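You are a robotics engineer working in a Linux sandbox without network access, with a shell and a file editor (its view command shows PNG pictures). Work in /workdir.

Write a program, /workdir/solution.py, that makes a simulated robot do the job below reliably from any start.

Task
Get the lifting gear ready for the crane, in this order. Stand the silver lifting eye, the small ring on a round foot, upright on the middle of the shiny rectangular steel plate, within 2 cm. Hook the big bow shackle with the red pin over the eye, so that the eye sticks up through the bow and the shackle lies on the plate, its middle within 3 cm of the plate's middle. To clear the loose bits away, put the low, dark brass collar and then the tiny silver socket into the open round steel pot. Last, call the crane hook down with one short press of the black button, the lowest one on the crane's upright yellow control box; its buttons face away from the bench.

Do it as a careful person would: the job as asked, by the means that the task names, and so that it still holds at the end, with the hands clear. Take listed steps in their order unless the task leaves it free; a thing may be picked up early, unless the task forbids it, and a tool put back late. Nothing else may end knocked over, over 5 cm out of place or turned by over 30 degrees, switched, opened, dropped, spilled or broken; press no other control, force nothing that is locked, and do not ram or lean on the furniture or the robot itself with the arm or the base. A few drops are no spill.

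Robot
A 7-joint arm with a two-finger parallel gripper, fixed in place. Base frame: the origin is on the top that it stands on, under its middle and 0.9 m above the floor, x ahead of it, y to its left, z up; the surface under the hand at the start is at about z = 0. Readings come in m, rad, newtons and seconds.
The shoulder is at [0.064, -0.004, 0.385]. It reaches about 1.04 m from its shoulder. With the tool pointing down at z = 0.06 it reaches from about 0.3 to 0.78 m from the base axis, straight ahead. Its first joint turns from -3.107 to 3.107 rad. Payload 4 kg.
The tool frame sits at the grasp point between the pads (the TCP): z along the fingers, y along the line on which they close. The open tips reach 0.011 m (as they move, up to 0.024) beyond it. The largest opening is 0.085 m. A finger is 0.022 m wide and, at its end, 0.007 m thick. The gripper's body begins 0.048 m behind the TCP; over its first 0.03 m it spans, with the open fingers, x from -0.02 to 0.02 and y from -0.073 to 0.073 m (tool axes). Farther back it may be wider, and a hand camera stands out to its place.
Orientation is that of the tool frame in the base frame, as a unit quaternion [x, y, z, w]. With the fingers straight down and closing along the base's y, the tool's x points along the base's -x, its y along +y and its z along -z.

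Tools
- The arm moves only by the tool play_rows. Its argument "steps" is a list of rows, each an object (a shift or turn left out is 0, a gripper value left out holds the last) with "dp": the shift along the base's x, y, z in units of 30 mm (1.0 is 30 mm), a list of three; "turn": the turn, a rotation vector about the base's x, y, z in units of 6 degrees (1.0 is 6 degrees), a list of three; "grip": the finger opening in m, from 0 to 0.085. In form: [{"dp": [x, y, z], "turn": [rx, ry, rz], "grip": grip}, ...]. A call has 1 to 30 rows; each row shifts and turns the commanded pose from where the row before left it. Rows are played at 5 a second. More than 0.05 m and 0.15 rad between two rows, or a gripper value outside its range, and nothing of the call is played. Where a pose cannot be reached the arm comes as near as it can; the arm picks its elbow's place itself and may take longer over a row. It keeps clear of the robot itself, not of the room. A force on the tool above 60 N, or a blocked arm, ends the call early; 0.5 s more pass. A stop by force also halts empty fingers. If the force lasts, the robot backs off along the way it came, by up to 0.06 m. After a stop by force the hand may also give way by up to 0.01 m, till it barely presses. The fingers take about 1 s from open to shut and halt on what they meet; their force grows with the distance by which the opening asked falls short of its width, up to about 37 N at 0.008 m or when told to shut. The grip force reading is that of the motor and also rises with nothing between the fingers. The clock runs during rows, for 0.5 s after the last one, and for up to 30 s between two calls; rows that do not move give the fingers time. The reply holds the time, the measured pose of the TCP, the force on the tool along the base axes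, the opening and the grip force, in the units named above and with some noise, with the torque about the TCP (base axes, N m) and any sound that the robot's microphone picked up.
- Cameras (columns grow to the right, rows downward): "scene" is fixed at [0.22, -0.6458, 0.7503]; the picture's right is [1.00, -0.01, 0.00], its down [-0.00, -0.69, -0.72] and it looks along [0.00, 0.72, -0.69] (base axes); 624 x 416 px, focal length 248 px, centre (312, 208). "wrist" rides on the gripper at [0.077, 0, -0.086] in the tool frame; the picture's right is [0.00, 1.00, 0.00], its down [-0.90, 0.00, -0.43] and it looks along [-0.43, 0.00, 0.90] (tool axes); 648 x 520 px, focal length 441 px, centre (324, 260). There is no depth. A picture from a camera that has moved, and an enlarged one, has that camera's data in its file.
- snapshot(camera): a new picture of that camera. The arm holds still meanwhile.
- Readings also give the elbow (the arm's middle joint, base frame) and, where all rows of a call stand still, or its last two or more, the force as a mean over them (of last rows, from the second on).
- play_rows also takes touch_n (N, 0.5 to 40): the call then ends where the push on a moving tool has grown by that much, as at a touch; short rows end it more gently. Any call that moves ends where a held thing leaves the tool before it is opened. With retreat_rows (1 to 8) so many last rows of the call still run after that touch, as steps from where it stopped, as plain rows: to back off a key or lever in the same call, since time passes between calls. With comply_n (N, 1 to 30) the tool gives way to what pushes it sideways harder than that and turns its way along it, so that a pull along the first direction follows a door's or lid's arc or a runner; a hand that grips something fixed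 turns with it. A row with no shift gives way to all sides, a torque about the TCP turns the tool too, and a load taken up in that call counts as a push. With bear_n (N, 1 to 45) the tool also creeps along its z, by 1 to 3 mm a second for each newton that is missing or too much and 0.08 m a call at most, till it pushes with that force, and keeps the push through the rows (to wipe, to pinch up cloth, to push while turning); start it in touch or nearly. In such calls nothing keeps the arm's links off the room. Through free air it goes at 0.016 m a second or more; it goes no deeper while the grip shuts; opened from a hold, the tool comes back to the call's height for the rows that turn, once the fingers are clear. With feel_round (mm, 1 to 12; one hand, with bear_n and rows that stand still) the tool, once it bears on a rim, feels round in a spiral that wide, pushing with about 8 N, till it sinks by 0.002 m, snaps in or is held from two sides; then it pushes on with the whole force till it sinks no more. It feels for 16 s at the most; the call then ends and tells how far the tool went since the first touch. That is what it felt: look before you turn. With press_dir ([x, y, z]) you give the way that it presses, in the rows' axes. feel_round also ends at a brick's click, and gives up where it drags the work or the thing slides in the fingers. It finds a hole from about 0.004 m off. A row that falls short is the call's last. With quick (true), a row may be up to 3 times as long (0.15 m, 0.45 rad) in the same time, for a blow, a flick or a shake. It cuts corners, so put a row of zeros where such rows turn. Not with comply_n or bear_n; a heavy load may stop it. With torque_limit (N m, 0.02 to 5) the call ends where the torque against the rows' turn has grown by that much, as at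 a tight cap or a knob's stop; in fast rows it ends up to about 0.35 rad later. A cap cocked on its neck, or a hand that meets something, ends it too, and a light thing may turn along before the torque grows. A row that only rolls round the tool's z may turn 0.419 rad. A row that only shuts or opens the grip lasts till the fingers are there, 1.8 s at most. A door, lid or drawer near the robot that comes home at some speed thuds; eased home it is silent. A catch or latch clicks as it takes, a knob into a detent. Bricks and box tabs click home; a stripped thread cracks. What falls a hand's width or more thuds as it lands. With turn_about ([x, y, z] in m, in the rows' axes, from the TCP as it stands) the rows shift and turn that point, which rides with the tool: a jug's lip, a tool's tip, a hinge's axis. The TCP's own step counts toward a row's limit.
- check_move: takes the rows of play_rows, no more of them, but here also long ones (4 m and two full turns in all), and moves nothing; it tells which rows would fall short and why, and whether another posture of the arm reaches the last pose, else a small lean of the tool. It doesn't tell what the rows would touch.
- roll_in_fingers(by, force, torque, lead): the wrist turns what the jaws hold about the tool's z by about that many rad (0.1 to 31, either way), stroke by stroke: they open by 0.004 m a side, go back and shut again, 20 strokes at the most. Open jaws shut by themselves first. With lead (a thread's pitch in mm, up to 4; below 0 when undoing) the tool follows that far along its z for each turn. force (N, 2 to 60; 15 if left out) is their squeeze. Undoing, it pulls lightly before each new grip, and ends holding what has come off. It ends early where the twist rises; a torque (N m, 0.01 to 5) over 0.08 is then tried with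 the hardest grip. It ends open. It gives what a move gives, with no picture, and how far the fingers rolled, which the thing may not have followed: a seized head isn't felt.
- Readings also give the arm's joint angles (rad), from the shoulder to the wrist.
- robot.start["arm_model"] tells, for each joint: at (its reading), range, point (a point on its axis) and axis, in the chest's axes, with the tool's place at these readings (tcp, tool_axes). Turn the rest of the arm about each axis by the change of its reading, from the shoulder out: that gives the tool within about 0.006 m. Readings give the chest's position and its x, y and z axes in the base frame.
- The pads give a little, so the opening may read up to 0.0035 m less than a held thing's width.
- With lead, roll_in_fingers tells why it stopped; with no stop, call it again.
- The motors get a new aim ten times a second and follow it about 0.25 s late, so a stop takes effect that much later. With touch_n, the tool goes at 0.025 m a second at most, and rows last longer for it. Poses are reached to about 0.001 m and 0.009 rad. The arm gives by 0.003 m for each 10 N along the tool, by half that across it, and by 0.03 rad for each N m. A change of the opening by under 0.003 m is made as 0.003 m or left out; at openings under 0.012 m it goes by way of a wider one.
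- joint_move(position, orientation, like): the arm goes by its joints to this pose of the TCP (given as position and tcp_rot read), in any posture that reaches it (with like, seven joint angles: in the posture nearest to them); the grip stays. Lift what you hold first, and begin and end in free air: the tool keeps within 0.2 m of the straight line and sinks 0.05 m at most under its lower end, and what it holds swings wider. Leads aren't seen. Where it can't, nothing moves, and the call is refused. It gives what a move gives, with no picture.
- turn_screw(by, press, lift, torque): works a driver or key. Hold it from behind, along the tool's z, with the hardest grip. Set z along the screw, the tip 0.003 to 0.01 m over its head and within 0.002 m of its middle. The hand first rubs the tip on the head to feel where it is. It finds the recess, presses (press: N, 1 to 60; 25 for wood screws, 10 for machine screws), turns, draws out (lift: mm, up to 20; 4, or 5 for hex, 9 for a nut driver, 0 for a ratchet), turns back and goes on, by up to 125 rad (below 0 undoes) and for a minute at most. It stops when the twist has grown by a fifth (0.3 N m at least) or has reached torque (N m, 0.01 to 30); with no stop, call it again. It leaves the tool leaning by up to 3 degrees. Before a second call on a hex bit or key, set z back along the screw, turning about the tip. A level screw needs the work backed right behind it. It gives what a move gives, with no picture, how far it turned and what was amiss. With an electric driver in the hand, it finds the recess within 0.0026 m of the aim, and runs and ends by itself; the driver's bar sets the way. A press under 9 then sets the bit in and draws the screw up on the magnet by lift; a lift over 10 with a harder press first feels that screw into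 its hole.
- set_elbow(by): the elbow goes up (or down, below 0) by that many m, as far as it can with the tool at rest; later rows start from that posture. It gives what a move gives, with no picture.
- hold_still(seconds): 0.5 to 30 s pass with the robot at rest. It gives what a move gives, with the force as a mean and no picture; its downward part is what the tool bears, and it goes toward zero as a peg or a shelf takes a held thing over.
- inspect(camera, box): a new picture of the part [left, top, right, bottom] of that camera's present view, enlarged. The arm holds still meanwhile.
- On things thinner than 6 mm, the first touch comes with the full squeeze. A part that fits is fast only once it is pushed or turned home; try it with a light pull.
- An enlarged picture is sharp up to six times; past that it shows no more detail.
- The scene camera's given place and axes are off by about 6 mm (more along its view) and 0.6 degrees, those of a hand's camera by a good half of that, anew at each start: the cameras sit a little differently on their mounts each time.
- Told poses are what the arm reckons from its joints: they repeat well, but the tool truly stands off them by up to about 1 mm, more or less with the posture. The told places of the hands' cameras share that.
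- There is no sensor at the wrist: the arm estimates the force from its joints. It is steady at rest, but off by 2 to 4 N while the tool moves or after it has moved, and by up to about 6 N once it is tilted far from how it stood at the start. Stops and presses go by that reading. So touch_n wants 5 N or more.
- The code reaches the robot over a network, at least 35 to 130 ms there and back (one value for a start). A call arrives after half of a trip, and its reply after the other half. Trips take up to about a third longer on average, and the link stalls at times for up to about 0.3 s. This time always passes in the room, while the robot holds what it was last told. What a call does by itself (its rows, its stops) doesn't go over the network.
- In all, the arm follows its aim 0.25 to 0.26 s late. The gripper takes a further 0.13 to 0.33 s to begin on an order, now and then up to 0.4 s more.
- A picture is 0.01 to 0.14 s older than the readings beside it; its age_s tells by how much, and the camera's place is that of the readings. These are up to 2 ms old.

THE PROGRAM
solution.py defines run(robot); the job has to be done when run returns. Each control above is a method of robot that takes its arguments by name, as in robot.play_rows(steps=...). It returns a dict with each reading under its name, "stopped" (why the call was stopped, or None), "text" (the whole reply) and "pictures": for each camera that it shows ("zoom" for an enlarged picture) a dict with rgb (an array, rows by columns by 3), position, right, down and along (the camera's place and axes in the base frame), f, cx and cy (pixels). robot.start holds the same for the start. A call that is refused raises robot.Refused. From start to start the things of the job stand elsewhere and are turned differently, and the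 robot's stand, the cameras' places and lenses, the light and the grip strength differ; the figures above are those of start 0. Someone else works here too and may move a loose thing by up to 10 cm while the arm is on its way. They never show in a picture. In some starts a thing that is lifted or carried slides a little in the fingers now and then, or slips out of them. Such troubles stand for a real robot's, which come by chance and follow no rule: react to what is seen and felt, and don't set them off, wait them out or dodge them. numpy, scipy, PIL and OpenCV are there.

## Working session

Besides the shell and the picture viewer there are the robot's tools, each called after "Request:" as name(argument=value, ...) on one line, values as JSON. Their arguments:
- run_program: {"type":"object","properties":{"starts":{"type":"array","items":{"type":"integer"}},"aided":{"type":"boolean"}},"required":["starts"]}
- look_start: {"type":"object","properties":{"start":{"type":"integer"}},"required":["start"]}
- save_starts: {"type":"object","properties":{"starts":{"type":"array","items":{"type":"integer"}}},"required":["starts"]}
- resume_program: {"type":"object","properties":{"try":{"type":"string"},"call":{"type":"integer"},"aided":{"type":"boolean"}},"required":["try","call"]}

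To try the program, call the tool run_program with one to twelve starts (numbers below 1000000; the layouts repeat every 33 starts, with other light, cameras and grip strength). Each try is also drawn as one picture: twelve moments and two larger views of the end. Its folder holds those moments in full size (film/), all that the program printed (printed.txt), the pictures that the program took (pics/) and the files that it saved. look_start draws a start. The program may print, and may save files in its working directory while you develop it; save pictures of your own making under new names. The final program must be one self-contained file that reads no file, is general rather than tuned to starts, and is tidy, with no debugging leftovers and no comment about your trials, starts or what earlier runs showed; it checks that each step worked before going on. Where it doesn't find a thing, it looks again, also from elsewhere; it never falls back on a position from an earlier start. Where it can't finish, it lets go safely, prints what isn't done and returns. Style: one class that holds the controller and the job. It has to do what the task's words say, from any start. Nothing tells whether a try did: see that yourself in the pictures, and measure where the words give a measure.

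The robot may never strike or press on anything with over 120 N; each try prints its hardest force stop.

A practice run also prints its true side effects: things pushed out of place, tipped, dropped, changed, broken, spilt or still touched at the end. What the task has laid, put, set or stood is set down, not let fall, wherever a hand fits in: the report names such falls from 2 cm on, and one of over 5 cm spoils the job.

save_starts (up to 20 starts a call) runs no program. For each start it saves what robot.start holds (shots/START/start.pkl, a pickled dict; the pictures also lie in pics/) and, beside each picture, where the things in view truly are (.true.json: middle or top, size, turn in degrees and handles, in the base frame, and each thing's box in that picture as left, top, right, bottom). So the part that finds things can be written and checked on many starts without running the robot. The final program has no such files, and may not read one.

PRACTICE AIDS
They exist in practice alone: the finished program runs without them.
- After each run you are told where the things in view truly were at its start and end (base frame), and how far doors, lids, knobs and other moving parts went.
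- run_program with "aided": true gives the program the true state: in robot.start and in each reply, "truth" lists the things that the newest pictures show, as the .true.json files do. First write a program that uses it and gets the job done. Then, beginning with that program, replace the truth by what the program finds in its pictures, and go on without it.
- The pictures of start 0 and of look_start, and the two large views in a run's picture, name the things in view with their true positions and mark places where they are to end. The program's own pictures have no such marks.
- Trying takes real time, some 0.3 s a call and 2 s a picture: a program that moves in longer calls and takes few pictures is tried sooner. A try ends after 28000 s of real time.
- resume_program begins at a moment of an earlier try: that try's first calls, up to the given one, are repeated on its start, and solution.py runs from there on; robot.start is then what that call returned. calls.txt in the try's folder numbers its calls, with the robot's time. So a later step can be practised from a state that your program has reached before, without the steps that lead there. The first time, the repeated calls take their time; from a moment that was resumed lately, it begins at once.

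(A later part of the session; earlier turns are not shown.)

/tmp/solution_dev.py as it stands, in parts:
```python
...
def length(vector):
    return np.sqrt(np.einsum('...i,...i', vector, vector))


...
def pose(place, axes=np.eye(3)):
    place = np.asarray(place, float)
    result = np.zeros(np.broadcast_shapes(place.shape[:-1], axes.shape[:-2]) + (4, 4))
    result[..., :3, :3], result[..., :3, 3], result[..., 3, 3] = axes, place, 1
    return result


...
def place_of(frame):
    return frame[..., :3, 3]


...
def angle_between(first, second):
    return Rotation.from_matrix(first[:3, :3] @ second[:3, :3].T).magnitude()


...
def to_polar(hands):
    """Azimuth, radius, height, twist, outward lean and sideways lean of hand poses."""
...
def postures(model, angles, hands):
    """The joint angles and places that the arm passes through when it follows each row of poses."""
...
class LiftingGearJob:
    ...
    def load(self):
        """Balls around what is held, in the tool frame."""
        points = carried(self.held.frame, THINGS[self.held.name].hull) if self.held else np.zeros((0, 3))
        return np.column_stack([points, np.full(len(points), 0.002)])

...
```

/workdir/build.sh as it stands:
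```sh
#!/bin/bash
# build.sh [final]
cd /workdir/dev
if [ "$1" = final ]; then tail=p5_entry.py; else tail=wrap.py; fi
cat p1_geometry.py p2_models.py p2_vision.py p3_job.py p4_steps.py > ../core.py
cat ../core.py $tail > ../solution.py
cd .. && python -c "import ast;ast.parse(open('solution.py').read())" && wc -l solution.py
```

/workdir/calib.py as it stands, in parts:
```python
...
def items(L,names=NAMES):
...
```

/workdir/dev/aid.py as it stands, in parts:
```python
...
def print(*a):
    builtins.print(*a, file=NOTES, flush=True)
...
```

```bash
cd /workdir && cat dev/p2_models.py dev/p2_vision.py
```

```text
# ---------------------------------------------------------------- shapes

def skin(rings):
    """Triangles, in metres, that join successive closed rings of points given in millimetres."""
    rings = np.array(rings, float) / 1000
    lower, upper = rings[:-1], rings[1:]
    lower_next, upper_next = np.roll(lower, -1, 1), np.roll(upper, -1, 1)
    triangles = np.concatenate([np.stack([lower, lower_next, upper_next], -2),
                                np.stack([lower, upper_next, upper], -2)]).reshape(-1, 3, 3)
    return triangles[length(face_normals(triangles)) > 0.5]


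def face_normals(mesh):
    normals = np.cross(mesh[:, 1] - mesh[:, 0], mesh[:, 2] - mesh[:, 0])
    return unit(normals * 1e6)


def turned(profile, frame=np.eye(4), sides=24):
    """A body of revolution about a frame's z, from its profile of (radius, height)."""
    circle = level(np.arange(sides) * 2 * np.pi / sides)
    return carried(frame, skin([radius * circle + height * UP for radius, height in profile]))


def bar(path, radius, sides):
    """A many-sided bar bent along a level path of (x, y)."""
    path = np.column_stack([path, np.zeros(len(path))])
    left = np.cross(UP, unit(np.gradient(path, axis=0)))
    angles = np.arange(sides)[:, None] * 2 * np.pi / sides
    return skin([middle + radius * (np.cos(angles) * side + np.sin(angles) * UP) for middle, side in zip(path, left)])


def slab(xs, ys, zs):
    corners = np.array([(xs[0], ys[0], 0), (xs[1], ys[0], 0), (xs[1], ys[1], 0), (xs[0], ys[1], 0)])
    middle = np.zeros((4, 3)) + corners.mean(0)
    return skin([middle + zs[0] * UP, corners + zs[0] * UP, corners + zs[1] * UP, middle + zs[1] * UP])


def on_edge(place, angle=np.pi / 2):
    """A frame tipped about its x, so that its z points toward -y."""
    return pose(place, rotation([angle, 0, 0]))


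def shackle_mesh():
    half = [(-52, 24), (-30, 25), (-10, 28), (6, 32.3), (20, 36), (32, 32.8), (41, 24), (49, 12)]
    bow = bar([(x, -y) for x, y in half] + [(52.3, 0)] + half[::-1], 11, 8)
    across = on_edge([-0.062, 0, 0])
    ears = [turned([(0, y - 9.3), (16.3, y - 9.3), (16.3, y + 9.3), (0, y + 9.3)], across, 16) for y in (-23, 23)]
    pin = turned([(9, -15), (9, 15)], across, 16)
    return carried(pose([0, 0, 0.0125], rotation([0, 0.06, 0])), np.concatenate([bow, pin] + ears))


def eye_mesh():
    ring = bar(19.5 * level(np.linspace(0, 2.2 * np.pi, 23) + 1.4 * np.pi)[:, :2], 6.8, 10)
    foot = turned([(0, 0), (19.8, 0), (19.8, 11), (17.5, 13.5), (0, 13.5)])
    return np.concatenate([foot, carried(on_edge([0, 0, 0.037]), ring)])


def box_mesh():
    corners = [(28.5, 59), (-28.5, 59), (-28.5, 20), (28.5, 20)]
    profile = [(0, 81), (5, 82.3), (8.7, 86), (10, 91), (10, 362), (8.7, 367), (5, 370.7), (0, 372)]
    rings = [[np.array([*corner, height]) + radius * level((quarter + share) * np.pi / 2)
              for quarter, corner in enumerate(corners) for share in np.linspace(0, 1, 5)]
             for radius, height in profile]
    core, post = slab((-28.5, 28.5), (20, 59), (81, 372)), slab((-16, 16), (69, 90.5), (-40, 300))
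    keys = [turned([(12.5, -10), (12.5, 5), (0, 5)], on_edge([0, 0, height]), 16) for height in (0.16, 0.23)]
    stop = turned([(8.5, -10), (8.5, 24), (17, 24), (20.3, 30), (20.3, 34), (17, 40), (0, 40)],
                  on_edge([0, 0, 0.31]), 16)
    return np.concatenate([skin(rings), core, post, stop] + keys)


def shape(*meshes, step, **traits):
    """A body with its edges cut into pieces; step is the size of the details that it is known by."""
    mesh = np.concatenate(meshes)
    starts, ends = mesh.reshape(-1, 3), np.roll(mesh, -1, 1).reshape(-1, 3)
    _, first, twins = np.unique(np.round((starts + ends) * 1e5 + 0.123), axis=0,
                                return_index=True, return_inverse=True)
    second = np.zeros_like(first)
    second[twins.ravel()] = np.arange(len(starts))
    faces = face_normals(mesh)[np.stack([first, second], 1) // 3]
    folds = (faces[:, 0] * faces[:, 1]).sum(-1)
    spans = (ends - starts)[first]
    pieces = np.ceil(length(spans) / (0.8 * step)).astype(int) * (folds < 0.9999)
    edge = np.repeat(np.arange(len(first)), pieces)
    share = np.concatenate([(np.arange(count) + 0.5) / count for count in pieces if count])
    directions = np.array(np.meshgrid(*[[-1.0, 0.01, 1.0]] * 3)).reshape(3, -1)
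    return SimpleNamespace(
        mesh=mesh, points=starts[first][edge] + share[:, None] * spans[edge], spans=spans[edge] / pieces[edge, None],
        faces=faces[edge], sharp=folds[edge] < 0.72, hull=starts[np.unique((starts @ directions).argmax(0))],
        middle=(starts.min(0) + starts.max(0)) / 2, size=np.ptp(starts, axis=0), step=step, **traits)


def rest(period, *grips, frame=np.eye(4)):
    """A way for a thing to lie: the turn after which it looks the same, and how it is taken then."""
    return SimpleNamespace(period=period, grips=grips, frame=frame)


def rest_of(body, frame):
    return max(body.rests, key=lambda lying: lying.frame[2, :3] @ frame[2, :3])


def laid(body, frame, floor):
    """The pose in which a body that is let go at this pose comes to rest on a floor."""
    lying = rest_of(body, frame).frame
    base = frame @ np.linalg.inv(lying)
    return upright(place_of(base) * [1, 1, 0] + floor * UP, yaw_of(base)) @ lying


def grip(spot, side, width, depth, spare=0.026, twist=0.02, lean=1.0, slack=0.005):
    """A spot of that width (give or take slack) goes so far up the pads; the camera is toward side."""
    return SimpleNamespace(spot=np.array(spot) / 1000, side=np.radians(side), width=width / 1000, depth=depth / 1000,
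                           opening=min(width / 1000 + spare, OPEN), twist=twist, lean=lean, slack=slack)


# For each thing, mark is the score that its edges need at a place where it was not expected,
# and looks gives the least and the greatest share that a stuff has in its picture.
THINGS = {
    'plate': shape(slab((-97.5, 97.5), (-67.5, 67.5), (0, 20)), step=0.012, rounding=0.0, mark=0.78,
                   looks={'steel': (0.6, 1)}, rests=[rest(np.pi)]),
    'pot': shape(turned([(0, 0), (38, 0), (46, 63), (49.5, 63), (49.5, 79), (46.5, 79), (46.5, 62), (42, 62),
                         (35.5, 6.5), (0, 6.5)]), step=0.008, rounding=0.049, mark=0.62,
                 looks={'steel': (0.35, 1)}, rests=[rest(0)]),
    'shackle': shape(shackle_mesh(), step=0.008, rounding=0.02, mark=0.68,
                     looks={'steel': (0.5, 1), 'red': (0.025, 0.2)},
                     rests=[rest(2 * np.pi, grip((-26, 0, 16.5), 0, 75, 14.5, lean=0.15))]),
    'eye': shape(eye_mesh(), step=0.004, rounding=0.019, mark=0.56, looks={'steel': (0.5, 1)}, rests=[
        rest(np.pi, *[grip((0, 0, 50), side, 13, 21.5, lean=0.7) for side in (0, 180)]),
        rest(2 * np.pi, *[grip((0, -6, 13), side, 52, 10) for side in (90, -90)],
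             frame=on_edge([0, 0.03, 0.0225], 1.815))]),
    'collar': shape(turned([(8, 0), (18, 0), (18, 20), (8, 20), (8, 0)]), step=0.004, rounding=0.017, mark=0.62,
                    looks={'steel': (0, 0.4), 'red': (0, 0.1)}, rests=[
        rest(0, grip((0, 0, 15), 0, 34, 4, twist=4)),
        rest(np.pi, *[grip((0, 0, 29), side, 20, 8) for side in (0, 180)], frame=on_edge([0, 0.01, 0.018]))]),
    'socket': shape(turned([(0, 0), (8.7, 0), (9.3, 28), (7, 28), (7, 15), (0, 15)]), step=0.0025,
                    rounding=0.009, mark=0.56, looks={'steel': (0.15, 1), 'red': (0, 0.1)}, rests=[
        rest(0, grip((0, 0, 23), 0, 18, 5, twist=4)),
        rest(np.pi * 2, *[grip((0, 0, 9), side, 18, 6, lean=0.5) for side in (90, -90)],
             frame=on_edge([0, 0.014, 0.009]))]),
}
PLATE_TOP, POT_FLOOR = 0.02, 0.0065
POT_WALL = (POT_FLOOR, 0.062, 0.066, 0.079), (0.0355, 0.042, 0.0465, 0.0465)
EYE_IN_BOW = np.array([0.013, 0.0, 0.0])
SHACKLE_PIVOT = np.array([0.011, 0.0, 0.004])
DRAG_GRIPS = [grip(spot, side + flip, 28, 8, spare=0.018, lean=0.8, slack=0.012) for flip in (0, 180)
              for spot, side in (((48, 0, 10), 90), ((20, 32, 11), 0), ((20, -32, 11), 0),
                                 ((-22, 26, 14), 8), ((-22, -26, 14), -8))]
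PADS = shape(*[slab((-11, 11), ys, (-26.5, 10.7))
               for ys in ((-49.3, -44.2), (-44.1, -42.5), (42.5, 44.1), (44.2, 49.3))], step=0.0025)

# The robot's stand, in the base frame: extents along x, y and z, and the rounding of the corners.
STAND = [((-0.103, 0.133), (-0.133, 0.228), (0.05, 0.106)), ((-0.07, 0.13), (-0.12, 0.12), (0, 0.1), 0.09),
         ((0.005, 0.115), (-0.055, 0.055), (0, 0.44), 0.055), ((-0.1, -0.02), (0.11, 0.19), (0, 1.5), 0.04)]

# The crane, in the frame of its control box: x along the bench's edge, y onto the bench.
CRANE = {
    'box': ((-0.04, 0.04), (0.008, 0.07), (0.079, 0.375), 0.01),
    'post': ((-0.018, 0.018), (0.06, 0.092), (-0.1, 0.305)),
    'button': ((-0.015, 0.015), (-0.007, 0.01), (0.145, 0.175)),
    'other button': ((-0.017, 0.017), (-0.008, 0.01), (0.213, 0.247)),
    'stop': ((-0.024, 0.024), (-0.043, 0.01), (0.286, 0.334)),
    'cable': ((-0.03, 0.03), (-0.5, 0.05), (0.34, 0.9)),
    'hook': ((-0.25, -0.01), (0.025, 0.105), (0.71, 1.5), 0.035),
}
LOWERED_HOOK = ((-0.25, -0.01), (0.025, 0.105), (0.63, 1.5), 0.035)
BOX = shape(box_mesh(), step=0.008)
BUTTON, WHITE_BUTTON = np.array([[0.0, -0.005, 0.16], [0.0, -0.005, 0.23]])
BENCH_EDGE = 0.085


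# ---------------------------------------------------------------- pictures

EDGE_CONTRAST = 0.025
BENEFIT_OF_DOUBT = 0.1
LEAK_LIMIT = 0.1
HUE_TINT_LIGHT = np.float32([[1, -1 / 2, 1 / 3], [0, 1, 1 / 3], [-1, -1 / 2, 1 / 3]])
CELL = 0.005
CLUTTER_PROBES, CLUTTER_TOPS = (0.003, 0.022, 0.045), np.array([0.02, 0.045, 0.07, 0.27])
GROUND = np.dstack([*np.meshgrid(*[np.arange(-220, 221) * CELL] * 2), np.zeros((441, 441))])


def picture_from(told, correction=np.eye(4)):
    """A picture with its camera; the correction moves that from its told pose to its true one."""
    camera = correction @ pose(told['position'], np.column_stack([told['right'], told['down'], told['along']]))
    logs = np.log(told['rgb'].astype(np.float32) + 12)
    return SimpleNamespace(
        logs=logs, colours=cv2.GaussianBlur(logs, None, 0.7) @ HUE_TINT_LIGHT, place=place_of(camera),
        axes=camera[:3, :3], focus=told['f'], centre=np.array([told['cx'], told['cy']]) - 0.5,
        size=np.array(logs.shape[1::-1]), clear=np.ones(logs.shape[:2], np.uint8), fields={})


def wood_colour(picture):
    """The colour of the bench: the commonest warm one around the robot."""
    colours = sample(picture.colours, pixels_of(picture, GROUND[::3, ::3]))[length(GROUND[::3, ::3]) < 0.8]
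    colours = colours[(abs(colours[:, 0] - 0.5) < 0.45) & (abs(colours[:, 1] - 0.045) < 0.06)]
    return np.median(colours[colours[:, 0] > np.percentile(colours[:, 0], 90) - 0.15], 0)


def stuffs(picture, wood):
    """Masks of what the picture shows, told apart by how their colours differ from the wood's."""
    hue, tint, light = np.moveaxis(picture.colours - wood, -1, 0)
    plain = (abs(tint) < 0.13) & (light > -0.9)
    masks = {'wood': plain & (abs(hue) < 0.27), 'steel': plain & (abs(hue + 0.52) < 0.25), 'dark': light < -0.9,
             'red': tint < -0.22, 'yellow': (hue > 0.5) & (tint > 0.33)}
    return {stuff: np.float32(mask & (picture.clear > 0)) for stuff, mask in masks.items()}


def pixels_of(picture, points):
    seen = (points - picture.place) @ picture.axes
    return picture.centre + picture.focus * seen[..., :2] / np.maximum(seen[..., 2:], 0.01)


def zoom_at(picture, point):
    """Pixels per metre at a point."""
    return picture.focus / max((point - picture.place) @ picture.axes[:, 2], 0.01)


def sample(image, pixels):
    """An image's values at any array of pixels; 0 outside it."""
    flat = pixels.reshape(-1, 2).astype(np.float32)
    rows = np.vstack([flat, np.zeros((512 - len(flat) % 512, 2), np.float32)]).reshape(-1, 512, 2)
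    values = cv2.remap(image, rows, None, cv2.INTER_LINEAR).reshape(-1, *image.shape[2:])
    return values[:len(flat)].reshape(pixels.shape[:-1] + image.shape[2:])


def cover(picture, frame, balls):
    """Marks what lies behind the hull of some balls, given in a frame, as hidden."""
    circle = level(np.arange(8) * np.pi / 4) @ picture.axes.T
    rims = pixels_of(picture, carried(frame, balls[:, :3])[:, None] + balls[:, 3, None, None] * circle)
    cv2.fillConvexPoly(picture.clear, cv2.convexHull(rims.reshape(-1, 2).astype(np.int32)), 0)


def silhouette(picture, body, frame, border=0.0):
    mask = np.zeros_like(picture.clear)
    for triangle in np.int32(pixels_of(picture, carried(frame, body.mesh)) * 8):
        cv2.fillConvexPoly(mask, triangle, 1, shift=3)
    return cv2.distanceTransform(1 - mask, cv2.DIST_L2, 3) <= border * zoom_at(picture, place_of(frame))


def looks_right(picture, wood, body, frame):
    """Whether the picture has the body's colours where the body would be."""
    inside, masks = silhouette(picture, body, frame) & (picture.clear > 0), stuffs(picture, wood)
    return inside.any() and all(low <= masks[stuff][inside].mean() <= high for stuff, (low, high) in body.looks.items())


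def shrunk(mask, border):
    return cv2.distanceTransform(np.uint8(mask), cv2.DIST_L2, 3) > border


def edge_field(picture, blur):
    """The edges at a blur (in pixels): cosine and sine of twice their angle, and what is in view."""
    octave = max(0, round(2 * np.log2(blur)))
    if octave not in picture.fields:
        size = np.maximum(picture.size / 2 ** (max(octave - 1, 0) / 2), 8).astype(int)
        sigma = 2 ** (min(octave, 1) / 2)
        smooth = cv2.GaussianBlur(cv2.resize(picture.logs, size, interpolation=cv2.INTER_AREA), None, sigma)
        right, down = (cv2.Scharr(smooth, cv2.CV_32F, *way) * (sigma / 32) for way in ((1, 0), (0, 1)))
        xx, xy, yy = (right * right).sum(-1), (right * down).sum(-1), (down * down).sum(-1)
        clear = cv2.erode(cv2.resize(picture.clear, size, interpolation=cv2.INTER_NEAREST), np.ones((5, 5)))
        field = np.dstack([xx - yy, 2 * xy]) / (xx + yy + EDGE_CONTRAST ** 2)[..., None]
        field = np.dstack([cv2.GaussianBlur(field, None, 0.6 * sigma), np.ones_like(xx)]) * clear[..., None]
        picture.fields[octave] = field, size / picture.size
    return picture.fields[octave]


def hidden(mesh, camera, points):
    """Which of the points a mesh hides from a camera."""
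    corners, rays = mesh - camera, points - camera
    planes = np.cross(corners, np.roll(corners, 1, 1))
    planes = np.float32(planes / ((planes[:, 0] * corners[:, 1]).sum(-1)[:, None, None] + 1e-20))
    shares = planes.reshape(-1, 3) @ np.float32(rays * (1 - 0.002 / length(rays)[:, None])).T
    first, second, third = shares[::3], shares[1::3], shares[2::3]
    return ((first > 0) & (second > 0) & (third > 0) & (first + second + third > 1)).any(0)


def outline(picture, body, frame, screens=()):
    """Points on the edges that a body shows to the camera, with the edges' normals and weights."""
    camera = carried(np.linalg.inv(frame), picture.place)
    facing = np.einsum('efi,ei->ef', body.faces, body.points - camera) > 0
    rim = facing[:, 0] != facing[:, 1]
    chosen = np.flatnonzero(rim | body.sharp)
    chosen = chosen[~hidden(body.mesh, camera, body.points[chosen])]
    points = body.points[chosen]
    steps = np.diff(pixels_of(picture, carried(frame, np.stack([points, points + body.spans[chosen]]))), axis=0)[0]
    weights = length(steps) * np.where(rim[chosen], 1, 0.6)
    weights /= weights.sum() + 1e-9
    for mesh in screens:
        weights[hidden(mesh, picture.place, carried(frame, points))] = 0
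    return points, bearing(steps) + np.pi / 2, weights


def response(picture, pixels, normals, blur):
    """How clearly the picture shows an edge with that normal at each pixel, and whether that is in view."""
    field, scale = edge_field(picture, blur)
    found = sample(field, (pixels + 0.5) * scale - 0.5)
    return found[..., 0] * np.cos(2 * normals) + found[..., 1] * np.sin(2 * normals), found[..., 2]


def agreement(picture, edges, frames, blur):
    """How well the picture bears out these edges at each pose: about 1 if fully, 0 by chance."""
    points, normals, weights = edges
    shown, in_view = response(picture, pixels_of(picture, carried(frames, points)), normals, blur)
    return shown @ weights / np.maximum(in_view @ weights * 0.85 + 0.15, 0.6)


def leak(picture, bare, body, frame):
    """The share of a body's rim at which the picture shows neither an edge nor bare ground beside it."""
    points, normals, weights = outline(picture, body, frame)
    pixels, reach = pixels_of(picture, carried(frame, points)), body.step * zoom_at(picture, place_of(frame))
    shown, in_view = response(picture, pixels, normals, 0.2 * reach)
    beside = pixels + np.multiply.outer([-1, 1], level(normals)[:, :2]) * (reach + 1)
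    outside = (sample(np.uint8(~silhouette(picture, body, frame)) & picture.clear, beside) > 0) & (in_view > 0.5)
    leaking = (outside & (sample(bare, beside) < 0.5)).any(0) & (shown < 0.3)
    return weights @ leaking / (weights @ outside.any(0) + 1e-9)


def fit(pictures, body, frame, play, coarse, fine, axes=np.eye(3), screens=()):
    """Moves a body, by about play along and about the axes, onto its edges; returns its pose and score.

    Many poses are tried on edges blurred by coarse; the best few are drawn onto ever finer ones.
    """
    play, middle = np.array(play, float), carried(frame, body.middle)
    zooms = [zoom_at(picture, middle) for picture in pictures]

    def moved(changes):
        changes = changes * play
        return pose(middle + changes[..., :3] @ axes.T, rotation(changes[..., 3:] @ axes.T)) @ pose(-middle) @ frame

    def views_at(change):
        return [(picture, outline(picture, body, moved(change), screens), zoom)
                for picture, zoom in zip(pictures, zooms)]

    def score(views, changes, blur):
        return np.mean([agreement(picture, edges, moved(changes), blur * zoom) for picture, edges, zoom in views], 0)

    def draw(views, change, blur):
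        frames, rows, misses = moved(change + np.vstack([np.zeros(6), 0.01 * np.eye(6)])), [], []
        for picture, (points, normals, weights), zoom in views:
            pixels, across = pixels_of(picture, carried(frames, points)), level(normals)[:, :2]
            reach, offsets = max(blur * zoom, 1), np.linspace(-3, 3, 13)
            shown = response(picture, pixels[0] + reach * offsets[:, None, None] * across, normals, reach)[0]
            pull = np.maximum(shown.T, 0) ** 2 * np.exp(-offsets ** 2 / 8)
            trust = np.sqrt(400 * weights * pull.max(1))
            rows.append(trust[:, None] * ((pixels[1:] - pixels[0]) * across).sum(-1).T * 100 / reach)
            misses.append(trust * 1.5 * (pull @ offsets) / (pull.sum(1) + 1e-6))
        rows, misses = np.vstack(rows + [np.eye(6)]), np.hstack(misses + [-change])
        return np.clip(change + np.linalg.solve(rows.T @ rows, rows.T @ misses), -1.5, 1.5)

    spread = play * np.repeat([1, body.size.max() / 3], 3) / coarse
    pool = RANDOM.uniform(-1, 1, (int(min(np.prod(np.maximum(1.5 * spread, 1)), 4000)) + 20, 6))
    pool[0] = 0
    scores, results = score(views_at(pool[0]), pool, coarse), []
    while len(results) < 4 and scores.max() > -1:
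        change = pool[scores.argmax()] * (play > 0)
        scores[length((pool - change) * spread) < 3] = -1
        for blur in np.geomspace(coarse, fine, 3):
            views = views_at(change)
            for _ in range(3):
                change = draw(views, change, blur)
        results.append((moved(change), score(views, change, fine)))
    return max(results, key=lambda result: result[1])


def scan(picture, bare, body, lying, places):
    """The likeliest few poses of a resting body among many places, by its edges and the bare ground around it."""
    yaws = np.arange(0, lying.period + 1e-6, 2.5 * body.step / body.size.max())
    turns, scores = upright(np.zeros(3), yaws) @ lying.frame, np.zeros((len(places), len(yaws)))
    tiles = np.floor(places / (0.04 + 0.4 * body.step / body.size[2])) @ [1000, 1, 0]
    for members in (np.flatnonzero(tiles == tile) for tile in np.unique(tiles)):
        middle = places[members].mean(0)
        reach = body.step * zoom_at(picture, middle)
        for column, turn in enumerate(turns):
            frames = shifted(turn, places[members])
            points, normals, weights = outline(picture, body, shifted(turn, middle))
            ways = np.int32(normals % np.pi * 2)
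            weights = weights / np.sqrt(np.bincount(ways, weights)[ways] + 1e-9)
            few = np.searchsorted(np.cumsum(weights), np.linspace(0, weights.sum(), 60, endpoint=False))
            edges = points[few], normals[few], np.full(60, 1 / 60)
            corners, outward = pixels_of(picture, carried(frames, body.hull)), level(np.arange(16) * np.pi / 8)[:, :2]
            rim = corners[:, (corners[0] @ outward.T).argmax(0)]
            in_view = sample(picture.clear, rim).mean(-1) > 0.75
            around = sample(bare + 1 - picture.clear, rim + 1.5 * reach * outward).mean(-1)
            scores[members, column] = in_view * (agreement(picture, edges, frames, reach / 2) + 0.6 * (around - 1))
    frames = []
    while len(frames) < 4 and scores.max(initial=0) > 0.15:
        row, column = np.unravel_index(scores.argmax(), scores.shape)
        frames.append(shifted(turns[column], places[row]))
        scores[length(places - places[row]) < 0.6 * body.size[1]] = 0
    return frames


def box_in(picture):
    """The control box's frame, from its yellow and from the bench's edge behind it, or None."""
    masks, places = stuffs(picture, wood_colour(picture)), GROUND[::2, ::2].reshape(-1, 1, 3)
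    aside = level(bearing(places - picture.place) + np.pi / 2)

    def yellow(offsets):
        across, height = np.array(offsets).T[..., None]
        return sample(masks['yellow'], pixels_of(picture, places + across * aside + height * UP)).mean(-1)

    heights = np.linspace(0.095, 0.375, 12)
    scores = (yellow([(across, height) for across in (-0.025, 0, 0.025) for height in heights])
              - yellow([(across, height) for across in (-0.06, 0.06) for height in heights[::2]])
              - yellow([(0, 0.03), (0, 0.05), (0, 0.42), (0, 0.44)]))
    if scores.max() < 0.3:
        return None
    middle = places[scores.argmax(), 0]
    beyond = 1 - np.maximum(masks['wood'], cv2.dilate(masks['yellow'], np.ones((25, 25))))
    strip = np.array([(along, across, 0) for along in np.linspace(-1.1, 1.1, 80) for across in (0.008, 0.02, 0.04)])

    def cost(parameters):
        edge = upright(middle + level(parameters[:, 0] + np.pi / 2) * parameters[:, 1:], parameters[:, 0])
        inside, outside = (pixels_of(picture, carried(edge, strip * [1, side, 1])) for side in (1, -1))
        return -(sample(masks['wood'], inside) * sample(beyond, outside)).mean(-1)

    yaw = search(cost, [bearing(middle) - 0.3, -0.08], [bearing(middle) + 1.5, 0.14], count=600)[0]
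    return upright(middle, yaw) @ pose([0, -0.04, 0])
```

```bash
cd /workdir && cat dev/wrap.py dev/probe.py kin.py /tmp/el.py /tmp/d13.py; ./build.sh
```

```text
import pickle, time, traceback
NOTES = open('notes.txt', 'w')
NAMES = {'plate': 'jig plate', 'eye': 'lifting eye', 'shackle': 'big bow shackle', 'pot': 'oil pot', 'collar': 'brass collar', 'socket': 'socket'}
LAST = {}
_fit, _looks, _leak = fit, looks_right, leak
def leak(*a):
    LAST['leak'] = r = _leak(*a); return r
def fit(*a, **k):
    LAST['fit'] = r = _fit(*a, **k); LAST.setdefault('fits', []).append(r); return r
def looks_right(*a):
    LAST['looks'] = r = _looks(*a); return r
def mm(v): return np.round(np.asarray(v) * 1000).astype(int).tolist()
class Recorder:
    def __init__(s, robot):
        s.robot, s.start, s.Refused, s.calls, s.truth, s.job = robot, robot.start, robot.Refused, [], {}, None
        s.keep(robot.start, 'start', {})
    def keep(s, r, name, k):
        c = dict(r); c['pictures'] = {n: {a: b for a, b in p.items() if a != 'rgb'} for n, p in (r.get('pictures') or {}).items()}
        j = s.job
        state = j and dict(hand=j.hand, opening=j.opening, things=dict(j.things), box=j.box, camera_error=j.camera_error, wood=j.wood, held=j.held and dict(vars(j.held)))
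        s.calls.append((name, k, c, state))
        for t in r.get('truth') or []:
            o = s.truth.get(t['name'])
            if j and o and t['name'] in NAMES.values() and not (j.held and NAMES[j.held.name] == t['name']) and np.linalg.norm(np.array(o['centre']) - t['centre']) > 0.012:
                j.note('MOVED', t['name'], mm(o['centre']), mm(t['centre']), t.get('yaw'), t.get('tilt'))
            s.truth[t['name']] = t
        if j and r.get('heard'): j.note('heard', r['heard'])
        if j and r.get('stopped'): j.note('stopped', r['stopped'][:50], np.round(r['force'], 1).tolist())
    def __getattr__(s, name):
        def call(**k):
            try: r = getattr(s.robot, name)(**k)
            except s.Refused as e:
                s.job.note('REFUSED', name, e); s.calls.append((name, k, None, None)); raise
            s.keep(r, name, k); return r
        return call
class Logged(LiftingGearJob):
    def __init__(s, robot):
        super().__init__(robot); robot.job = s; s.t0 = time.process_time()
    def note(s, *a):
        print('%3d t%.0f c%.0f' % (len(s.robot.calls) - 1, s.reply['time'], time.process_time() - s.t0), *a, file=NOTES, flush=True)
    def err(s, name, frame):
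        t = s.robot.truth.get(NAMES[name])
        if not t: return 'at %s yaw %.0f tilt %.0f' % (mm(place_of(frame)), np.degrees(yaw_of(frame)), np.degrees(np.arccos(min(1, frame[2, 2]))))
        h = {'plate': 0.01, 'eye': 0.031, 'shackle': 0.014, 'pot': 0.04, 'collar': 0.01, 'socket': 0.014}[name]
        c = carried(frame, [-0.0075 * 0 * (name == 'shackle'), 0, h]); per = THINGS[name].rests[0].period
        return 'err %s yaw %.0f tilt %.0f/%s' % (mm(c - t['centre']), np.degrees(wrapped(yaw_of(frame) - np.radians(t['yaw']), per)) if per else 0, np.degrees(np.arccos(min(1, frame[2, 2]))), t.get('tilt'))
    def confirm(s, picture, name, guess, *a):
        LAST.clear(); r = super().confirm(picture, name, guess, *a)
        if 'fit' in LAST:
            f = s.things[name] if r else LAST['fits'][0][0]
            s.note('  confirm', name, r, '/'.join('%.2f' % x[1] for x in LAST['fits']), '' if LAST.get('looks', True) else 'LOOKS', 'leak %.2f' % LAST['leak'] if 'leak' in LAST else '', s.err(name, f))
        else: s.note('  confirm', name, 'hidden')
        return r
    def sight_box(s, picture, doubt):
        r = super().sight_box(picture, doubt); f, sc = LAST['fit']
        t = s.robot.truth.get('crane hoist down button'); k = s.robot.truth.get('big bow shackle')
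        s.note('  box', picture.camera, r, '%.2f' % sc, mm(place_of(f)), '%.1f' % np.degrees(yaw_of(f)), 'err', t and mm((carried(f, [0, 0, 0.16]) - t['centre']) @ f[:3, :3]))
        return r
    def inspect_load(s):
        LAST.clear(); super().inspect_load(); LAST.setdefault('fits', [])
        s.note('  load', s.held.name, '/'.join('%.2f' % x[1] for x in LAST['fits']), mm(place_of(s.held.frame)), s.err(s.held.name, s.hand @ s.held.frame), 'op', s.opening)
    def choose(s, *a, **k):
        r = super().choose(*a, **k); who = traceback.extract_stack()[-2].name
        if r is None: s.note('  NO PLAN', who)
        elif who != 'view': s.note('  plan', who, np.round(r.parameters, 2).tolist())
        return r
    def travel(s, goal):
        r = super().travel(goal); e = length(place_of(s.hand) - place_of(goal))
        if not r or e > 0.004: s.note('  TRAVEL', r, 'off', mm(e), np.round(to_polar(goal), 2).tolist(), np.round(s.reply['joint angles'], 1).tolist())
        return r
    def lower(s, *last):
        r = super().lower(*last); s.note('  lowered', mm(r), np.round(s.reply['force'], 1).tolist()); return r
def _logged(name):
    def method(s, *a, **k):
        s.note(name, *[x for x in a if isinstance(x, (str, list)) and len(str(x)) < 70])
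        try: return getattr(LiftingGearJob, name)(s, *a, **k)
        except RuntimeError as e:
            if not getattr(e, 'told', 0): s.note('SETBACK', e); e.told = 1
            raise
    setattr(Logged, name, method)
for _n in 'get_bearings seek look_at grasp bring let_go put_aside recover stand_eye draw_out_shackle hook_shackle put_in_pot call_hook'.split(): _logged(_n)
def run(robot):
    rec = Recorder(robot); job = Logged(rec)
    try: job.run()
    except Exception:
        job.note(traceback.format_exc()); raise
    finally:
        job.note('END', [d for _, d, _ in job.steps()])
        pickle.dump(rec.calls, open('log.pkl', 'wb'))

def run(robot):
    j = Aided(robot); j.find_box(); data = []
    def rows_for(hands):
        hands = np.concatenate([[j.hand], hands]); sh = np.diff(place_of(hands), axis=0) / ROW_SHIFT
        ax = Rotation.from_matrix(hands[:, :3, :3]); tu = (ax[1:] * ax[:-1].inv()).as_rotvec() / ROW_TURN
        return [{'dp': a.tolist(), 'turn': b.tolist()} for a, b in zip(sh, tu)]
    j.travel(from_polar(np.array([0.9, 0.4, 0.2, -1.0, 0, 0])))
    for name, start, d in (('front', (0.30, 0.19), (-1, 0)), ('left', (0.07, 0.40), (0, -1)), ('corner', (0.25, 0.345), (-0.707, -0.707))):
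        for side in (0, 90, 180):
            for z in (0.0165, 0.06, 0.11):
                sd = bearing(np.array(d) * -1.0) - np.radians(side) * (0.9 if side == 180 else 1)
                mid = from_polar(np.array([0.9, 0.4, 0.2, wrapped(sd - 0.9), 0, 0]))
                hands = [mid] + [pose([start[0] + d[0] * k * 0.006, start[1] + d[1] * k * 0.006, z], hand_axes(np.array(sd), np.array(0.), np.array(0.))) for k in range(28)]
                r = robot.check_move(steps=rows_for(np.array(hands)))
                data.append((name, side, z, r['text'], np.array(hands)))
    pickle.dump(data, open('slab.pkl', 'wb'))
    rng = np.random.default_rng(1); track = []
    j.travel(from_polar(np.array([0.6, 0.45, 0.25, 0, 0, 0])))
    cur = to_polar(j.hand)
    for k in range(22):
        while True:
            g = np.array([rng.uniform(0.5, 1.3), rng.uniform(0.3, 0.62), rng.uniform(0.2, 0.33), rng.uniform(-2.4, 2.4), *(rng.uniform(-0.7, 0.7, 2) * (k % 3 > 0))])
            hs = from_polar(cur + np.linspace(0, 1, 40)[:, None] * (g - cur))
            if j.strain(hs, 0.085)[0].max() == 0: break
        n = int(max(abs(g - cur) @ [0.6, 1, 1, 0, 0, 0] / 0.04, abs(g - cur) @ [1, 0, 0, 1, 1, 1] / 0.14)) + 1
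        hs = from_polar(cur + np.linspace(0, 1, n + 1)[1:, None] * (g - cur)); q0 = j.reply['joint angles']
        j.follow(hs); track.append((q0, hs, j.reply['joint angles'], j.reply['elbow'], j.hand)); cur = g
        if k % 5 == 4:
            q0 = j.reply['joint angles']; j.take_in(robot.hold_still(seconds=2)); track.append((q0, j.hand[None], j.reply['joint angles'], j.reply['elbow'], j.hand))
    q0 = j.reply['joint angles']; r = j.take_in(robot.set_elbow(by=0.2)); track.append((q0, j.hand[None], j.reply['joint angles'], j.reply['elbow'], j.hand)); print(r['text'])
    pickle.dump(track, open('track.pkl', 'wb'))
"""Kinematic mock: runs the job with the truth in place of vision."""
import sys,pickle,time,traceback,numpy as np,cv2
from types import SimpleNamespace
from scipy.spatial.transform import Rotation
import core as S, boxtruth as B
NAMES = {'plate': 'jig plate', 'eye': 'lifting eye', 'shackle': 'big bow shackle', 'pot': 'oil pot', 'collar': 'brass collar', 'socket': 'socket'}
def world(i):
    T={}
    for j in B.IDS:
        if j%33==i%33: T.update(B.truth(j))
    W={n:S.upright(np.array(T[m]['centre'])*[1,1,0],np.radians(T[m]['yaw'])) for n,m in NAMES.items() if m in T}
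    o,a=B.box(i)
    return W,S.upright(o,a)
class Robot:
    class Refused(Exception): pass
    def __init__(s,i):
        s.start=pickle.load(open(f'shots/{i}/start.pkl','rb')); s.r=dict(s.start); s.rows=0; s.width=None
    def play_rows(s,steps,**k):
        h=s.job.hand; H=[]
        for r in steps:
            assert S.length(np.array(r.get('dp',[0,0,0.])))*0.03<=0.05 and S.length(np.array(r.get('turn',[0,0,0.])))*np.radians(6)<=0.15,r
            h=S.pose(S.place_of(h)+np.array(r.get('dp',[0,0,0]))*0.03,S.rotation(np.array(r.get('turn',[0,0,0]))*np.radians(6))@h[:3,:3]); H.append(h)
            if 'grip' in r: s.r['opening']=max(r['grip'],s.width or 0) if r['grip']==0 else r['grip']
        s.rows+=len(steps)+3
        a,p=S.postures(s.job.arm,np.array(s.r['joint angles'])[None],np.array(H+H[-1:])[None])
        s.r=dict(s.r,position=S.place_of(h),tcp_rot=Rotation.from_matrix(h[:3,:3]).as_quat(),**{'joint angles':a[0,-1]},heard='click',stopped=None)
        return s.r
    def hold_still(s,seconds): return s.r
class Job(S.LiftingGearJob):
    def setup(s,i):
        s.W,s.B=world(i); s.robot.job=s; s.notes=[]
    def get_bearings(s):
        s.set_fingers(S.OPEN); s.box=s.B; s.wood=1; s.things=dict(s.W)
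        blocks=[S.block(s.box,(0.14,0.4),(0.44,0.77),(-1,1)),S.block(s.box,(-0.03,0.05),(0.73,0.81),(-1,1))]
        d=np.minimum(*[b(S.GROUND) for b in blocks]); tall=S.block(s.box,(0.185,0.355),(0.485,0.725),(-1,1))(S.GROUND)
        s.clutter=np.float32(np.dstack([d,d,d,tall]))
        s.draw_in()
    def draw_in(s):
        drawn_in=S.to_polar(s.hand); drawn_in[1:3]=0.3,0.29
        H=S.between(S.to_polar(s.hand),drawn_in,8); a,p=S.postures(s.arm,np.array(s.reply['joint angles'])[None],H[None])
        e,c=s.strain(H,a[0],p[0],S.OPEN)
        if e.max()>0 or c.max()>0: s.notes.append('DRAW-IN %.3f %.2f'%(e.max(),c.max()))
        s.slide(*H,step=0.035)
    def take_picture(s,*a): return None
    def see(s,*names,picture=None):
        for n in names: s.things[n]=s.W[n]
        return list(names)
    def seek(s,names,around): s.see(*names)
    def confirm(s,*a): return True
    def inspect_load(s): pass
    def grasp(s,name,grips=None):
        s.robot.width=(grips or S.rest_of(S.THINGS[name],s.W[name]).grips)[0].width
        try: return super().grasp(name,grips)
        finally: s.robot.width=None
    def lower(s,*l): s.slide(S.shifted(l[-1],-0.01*S.UP)); return 0
    def let_go(s,*a):
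        n=s.held.name
        if n in ('collar','socket'): s.notes.append('%s fall %.0f off %.0f lean %.0f'%(n[0],1000*(S.carried(s.hand,s.load[:,:3])[:,2].min()-S.POT_FLOOR),1000*S.gap(s.hand@s.held.frame,s.things['pot' if n=='collar' else 'collar']),np.degrees(np.arccos(-s.hand[2,2]))))
        super().let_go(*a); s.W[n]=s.things[n]
    def choose(s,*a,**k):
        r=super().choose(*a,**k); who=traceback.extract_stack()[-2].name
        if r is None: s.notes.append('no '+who)
        return r
    def route(s,g):
        r=super().route(g)
        if r is None: s.notes.append('no route '+'/'.join(f.name for f in traceback.extract_stack()[-4:-2]))
        return r
    def call_hook(s):
        sight=s.box[:3,:3]@S.unit(np.array([1,0.5,-0.4]))
        s.view(S.carried(s.box,S.BUTTON+0.03*S.UP),0.25,sight)
        s.set_fingers(0); s.crane['hook']=S.LOWERED_HOOK; m=s.plan_press(); s.begin(m,'press'); s.hook_called=True
    def draw_out_shackle(s): s.notes.append('DRAG'); super().draw_out_shackle()
    def recover(s): s.notes.append('recover'); super().recover()
if __name__=='__main__':
    for i in map(int,sys.argv[1:]):
        j=Job(Robot(i)); j.setup(i); t=time.process_time()
        if len(j.W)<6: print(i,'lacks',set(NAMES)-set(j.W)); continue
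        j.run(); print(i,'cpu %.0f'%(time.process_time()-t),'t %.0f'%(j.robot.rows/5),j.notes[:12],flush=True)
import sys; sys.path.insert(0,'/workdir')
from disc import *
from scipy.spatial.transform import Rotation as R
import pickle
data=[]
for d in sorted(glob.glob('runs/01[67]*')):
    d,c=load(d); j=S.LiftingGearJob(Stub(d,c)); prev=c[0][2]
    for i,(n,k,r,st) in enumerate(c[1:],1):
        if not r or 'position' not in r: continue
        if n=='play_rows' and len(k['steps'])>3 and not r.get('stopped') and 'retreat_rows' not in k:
            h=S.pose(prev['position'],R.from_quat(prev['tcp_rot']).as_matrix()); H=[]
            for x in k['steps']:
                h=S.pose(S.place_of(h)+np.array(x['dp'])*0.03,S.rotation(np.array(x['turn'])*np.radians(6))@h[:3,:3]); H.append(h)
            data.append((d[5:],i,j.arm,np.array(prev['joint angles']),np.array(H),np.array(r['joint angles']),np.array(r['elbow'])))
        prev=r
pickle.dump(data,open('/tmp/el.pkl','wb'))
E=[]
for d,i,arm,a0,H,a1,el in data:
    a,p=S.postures(arm,a0[None],np.concatenate([H,H[-1:]])[None]); real=S.arm_at(arm,a1[None])[0][0]
    e=p[0,-1,3]-real[3]; E.append(S.length(e))
    w=real[5]-S.SHOULDER; nrm=S.unit(np.cross(S.UP,w)); 
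    if S.length(e)>0.08: print(d,i,len(H),'side real %.2f pred %.2f'%((real[3]-S.SHOULDER)@nrm,(p[0,-1,3]-S.SHOULDER)@nrm),a0.round(1),a1.round(1),a[0,-1].round(1))
print(len(E),np.percentile(E,[50,75,90,95,99]).round(3))
import sys; sys.path.insert(0,'/workdir')
import numpy as np, core as S, kin as K, traceback
np.set_printoptions(suppress=True,linewidth=200)
class J(K.Job):
    def choose(s,hands_for,low,high,wish,opening,skip=(),margin=0.02):
        r=S.LiftingGearJob.choose(s,hands_for,low,high,wish,opening,skip,margin)
        if r is None:
            st,an=s.present(); mid=(np.array(low)+high)/2
            for w in (0.25,0.75):
                mid[-1]=high[-1]*w; hs=hands_for(mid[None])[0]; way=np.concatenate([S.between(st,S.to_polar(hs[0]),10),hs])
                a,p=S.postures(s.arm,an[None],way[None]); e=s.strain(hs,a[0,10:],p[0,10:],opening,skip)[0]
                print(traceback.extract_stack()[-2].name,'from',st.round(2),an.round(1),'to',S.to_polar(hs[-1]).round(2),a[0,-1].round(2),e.round(3),p[0,-1,3].round(2))
        return r
S.ROUNDS=8
for rep in range(int(sys.argv[2])):
    i=int(sys.argv[1]); j=J(K.Robot(i)); j.setup(i); j.run(); print(j.notes)
1546 solution.py
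```

```bash
cd /workdir && export OMP_NUM_THREADS=1 OPENBLAS_NUM_THREADS=1 && cat > /tmp/pa.py <<'EOF'
import sys; sys.path.insert(0,'/workdir')
import pickle, numpy as np, core as S
from types import SimpleNamespace
np.set_printoptions(suppress=True,linewidth=200,precision=2)
am,data=pickle.load(open('runs/019_start13/probe.pkl','rb'))
print(type(am))
if isinstance(am,dict):
    told={k:np.array(v) for k,v in am.items()}
    st=pickle.load(open('shots/13/start.pkl','rb'))
    arm=SimpleNamespace(angles=told['at'], limits=told['range'].T, points=told['point'], axes=told['axis'],hand=S.pose(told['tcp'], told['tool_axes'].T), chest=st['chest position'])
else: arm=am
print(arm.limits)
for a0,H,a1,h,stp in data:
    a0=np.array(a0);a1=np.array(a1);H=np.array(H)
    a,p=S.postures(arm,a0[None],np.concatenate([H,H[-1:]])[None])
    print(S.to_polar(H[-1]),'real',a1,'pred',a[0,-1],'miss %.0f mm %.2f'%(1000*S.length(S.place_of(h)-S.place_of(H[-1])),S.angle_between(h,H[-1])),stp)
EOF
python /tmp/pa.py
```

```text
<class 'types.SimpleNamespace'>
[[-3.05 -2.2  -3.05  0.03 -3.05 -2.04 -3.05]
 [ 3.05  2.2   3.05  2.53  3.05  2.04  3.05]]
[-1.4   0.33  0.3  -1.75  0.    0.  ] real [-1.34  0.18  0.07  2.03 -0.02  0.93 -1.73] pred [-1.35  0.19  0.06  2.03 -0.01  0.93 -1.73] miss 1 mm 0.00 None
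[-0.65  0.33  0.3  -1.88  0.    0.  ] real [-0.87  0.2  -0.26  2.02  0.07  0.93 -1.95] pred [-0.87  0.2  -0.26  2.02  0.06  0.93 -1.94] miss 1 mm 0.00 None
[ 0.1   0.33  0.3  -2.    0.    0.  ] real [-0.37  0.23 -0.55  2.01  0.15  0.94 -2.15] pred [-0.38  0.23 -0.57  2.01  0.16  0.94 -2.17] miss 0 mm 0.01 None
[ 0.1  0.5  0.3 -2.   0.   0. ] real [-0.19  0.59 -0.47  1.47  0.27  1.15 -2.23] pred [-0.19  0.59 -0.48  1.46  0.29  1.15 -2.23] miss 1 mm 0.00 None
[ 0.1   0.5   0.3  -2.36 -0.    0.  ] real [-0.14  0.57 -0.39  1.47  0.23  1.14 -2.55] pred [-0.13  0.58 -0.38  1.47  0.22  1.14 -2.54] miss 1 mm 0.01 None
[ 0.1   0.5   0.3  -2.72 -0.    0.  ] real [-0.08  0.56 -0.29  1.48  0.16  1.13 -2.85] pred [-0.09  0.56 -0.3   1.47  0.17  1.13 -2.86] miss 1 mm 0.00 None
[ 0.1   0.5   0.3  -3.08 -0.    0.  ] real [ 0.11  0.54  0.03  1.48 -0.02  1.12 -3.06] pred [-0.03  0.55 -0.2   1.47  0.11  1.13 -3.17] miss 1 mm 0.01 None
[ 0.1   0.5   0.3   2.84 -0.    0.  ] real [ 0.56  0.62  0.77  1.5  -0.45  1.21 -3.05] pred [ 0.17  0.54  0.12  1.48 -0.07  1.13 -3.38] miss 0 mm 0.00 None
[0.1  0.5  0.3  2.48 0.   0.  ] real [ 0.8   0.92  1.44  1.51 -0.91  1.5  -3.06] pred [ 0.6   0.65  0.86  1.5  -0.51  1.23 -3.37] miss 0 mm 0.00 None
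[ 0.1  0.5  0.3 -2.9  0.  -0. ] real [ 0.76  0.81  1.25  1.51 -0.78  1.39 -2.26] pred [ 0.76  0.81  1.26  1.5  -0.77  1.39 -2.26] miss 0 mm 0.00 None
[ 0.1  0.5  0.3 -2.   0.   0. ] real [ 0.69  0.71  1.04  1.5  -0.62  1.29 -1.48] pred [ 0.68  0.71  1.04  1.5  -0.63  1.29 -1.47] miss 1 mm 0.01 None
[ 0.1   0.31  0.16 -2.    0.    0.  ] real [ 0.74  0.61  0.91  2.3  -0.88  0.63 -1.06] pred [ 0.75  0.6   0.9   2.3  -0.87  0.62 -1.07] miss 1 mm 0.00 None
[ 0.1   0.31  0.16 -2.37 -0.    0.  ] real [ 0.8   0.65  1.    2.31 -0.94  0.68 -1.37] pred [ 0.8   0.65  1.    2.31 -0.94  0.69 -1.37] miss 0 mm 0.00 None
[ 0.1   0.31  0.16 -2.75 -0.    0.  ] real [ 0.85  0.69  1.08  2.31 -0.99  0.74 -1.68] pred [ 0.85  0.69  1.09  2.31 -0.99  0.75 -1.68] miss 0 mm 0.00 None
[ 0.1   0.31  0.16 -3.12 -0.    0.  ] real [ 0.89  0.74  1.17  2.3  -1.03  0.81 -2.01] pred [ 0.89  0.74  1.17  2.31 -1.04  0.81 -2.  ] miss 1 mm 0.01 None
[ 0.1   0.31  0.16  2.78 -0.    0.  ] real [ 0.92  0.8   1.25  2.31 -1.08  0.89 -2.33] pred [ 0.92  0.79  1.24  2.31 -1.07  0.88 -2.33] miss 1 mm 0.00 None
[ 0.1   0.31  0.16  2.41 -0.    0.  ] real [ 0.95  0.84  1.31  2.31 -1.11  0.94 -2.66] pred [ 0.95  0.85  1.32  2.31 -1.11  0.95 -2.66] miss 0 mm 0.01 None
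[ 0.1   0.31  0.16  2.03 -0.    0.  ] real [ 0.97  0.91  1.38  2.31 -1.13  1.02 -3.01] pred [ 0.97  0.9   1.37  2.31 -1.14  1.01 -3.01] miss 0 mm 0.00 None
[ 0.1   0.31  0.16  1.66 -0.    0.  ] real [ 0.89  1.67  2.1   2.31 -1.28  2.02 -3.06] pred [ 0.99  0.96  1.44  2.31 -1.16  1.08 -3.35] miss 1 mm 0.01 None
[0.1  0.31 0.16 1.28 0.   0.  ] real [ 0.87  1.69  2.12  2.31 -1.27  2.05 -3.06] pred [ 0.87  1.7   2.13  2.31 -1.27  2.07 -3.42] miss 1 mm 0.36 None
[0.1  0.31 0.16 3.07 0.   0.01] real [ 0.98  1.35  1.8   2.32 -1.26  1.6  -1.74] pred [ 0.98  1.36  1.81  2.31 -1.26  1.6  -1.75] miss 1 mm 0.01 None
[ 0.1   0.31  0.16 -2.14  0.    0.  ] real [ 1.    1.24  1.7   2.32 -1.24  1.45 -0.72] pred [ 1.    1.25  1.71  2.31 -1.24  1.46 -0.72] miss 1 mm 0.00 None
[ 0.1   0.31  0.16 -1.07  0.    0.  ] real [ 1.    1.13  1.61  2.32 -1.22  1.3   0.3 ] pred [ 1.    1.12  1.6   2.31 -1.21  1.29  0.29] miss 0 mm 0.00 None
[0.1  0.31 0.16 0.   0.   0.  ] real [ 0.99  1.    1.48  2.31 -1.18  1.13  1.3 ] pred [ 1.    1.    1.48  2.31 -1.18  1.14  1.3 ] miss 1 mm 0.00 None
[ 0.1   0.33  0.2   0.   -0.05  0.  ] real [ 1.01  0.96  1.55  2.17 -1.01  1.24  1.14] pred [ 1.01  0.96  1.54  2.16 -1.01  1.25  1.14] miss 0 mm 0.01 None
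[ 0.1   0.33  0.2   0.   -0.12  0.19] real [ 0.79  0.93  1.42  2.08 -0.99  1.39  1.22] pred [ 0.79  0.92  1.42  2.09 -0.99  1.38  1.22] miss 1 mm 0.01 None
[ 0.1   0.33  0.2   0.   -0.3   0.3 ] real [ 0.65  0.99  1.31  1.92 -0.91  1.55  1.15] pred [ 0.65  0.99  1.31  1.91 -0.91  1.56  1.15] miss 1 mm 0.01 None
[ 0.1   0.33  0.2   0.   -0.5   0.26] real [ 0.62  1.09  1.26  1.74 -0.81  1.7   1.02] pred [ 0.62  1.08  1.26  1.74 -0.81  1.7   1.02] miss 1 mm 0.00 None
[ 0.1   0.33  0.2   0.   -0.63  0.1 ] real [ 0.69  1.17  1.28  1.63 -0.73  1.76  0.9 ] pred [ 0.69  1.17  1.28  1.63 -0.73  1.75  0.9 ] miss 1 mm 0.00 None
[ 0.1   0.33  0.2   0.   -0.63 -0.11] real [ 0.82  1.22  1.35  1.63 -0.69  1.71  0.81] pred [ 0.82  1.21  1.35  1.63 -0.69  1.71  0.8 ] miss 1 mm 0.00 None
[ 0.1   0.33  0.2   0.   -0.5  -0.26] real [ 0.98  1.22  1.44  1.74 -0.7   1.56  0.75] pred [ 0.98  1.22  1.44  1.74 -0.7   1.56  0.76] miss 0 mm 0.00 None
[ 0.1   0.33  0.2   0.   -0.29 -0.29] real [ 1.1   1.17  1.52  1.92 -0.78  1.38  0.8 ] pred [ 1.11  1.17  1.52  1.92 -0.78  1.37  0.79] miss 1 mm 0.01 None
[ 0.1   0.33  0.2   0.   -0.12 -0.19] real [ 1.13  1.05  1.56  2.09 -0.9   1.23  0.93] pred [ 1.13  1.06  1.56  2.09 -0.9   1.23  0.94] miss 1 mm 0.01 None
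[ 0.1   0.33  0.2   0.   -0.05  0.01] real [ 1.    0.93  1.51  2.16 -0.99  1.21  1.12] pred [ 1.    0.92  1.51  2.16 -0.99  1.21  1.12] miss 0 mm 0.01 None
[ 0.1   0.37  0.21  0.   -0.04  0.  ] real [ 0.96  0.95  1.5   2.02 -0.98  1.28  1.04] pred [ 0.97  0.95  1.5   2.03 -0.99  1.27  1.04] miss 1 mm 0.01 None
[ 0.1   0.41  0.22  0.   -0.03  0.  ] real [ 0.91  0.96  1.48  1.89 -0.99  1.33  0.98] pred [ 0.92  0.97  1.48  1.89 -0.99  1.33  0.96] miss 0 mm 0.01 None
[ 0.1   0.46  0.24  0.   -0.01  0.  ] real [ 0.86  0.99  1.46  1.74 -0.99  1.39  0.89] pred [ 0.86  0.99  1.46  1.74 -1.    1.39  0.89] miss 1 mm 0.00 None
[0.1  0.5  0.25 0.   0.   0.  ] real [ 0.8   1.01  1.44  1.59 -1.01  1.45  0.81] pred [ 0.8   1.01  1.44  1.58 -1.01  1.45  0.81] miss 1 mm 0.01 None
```

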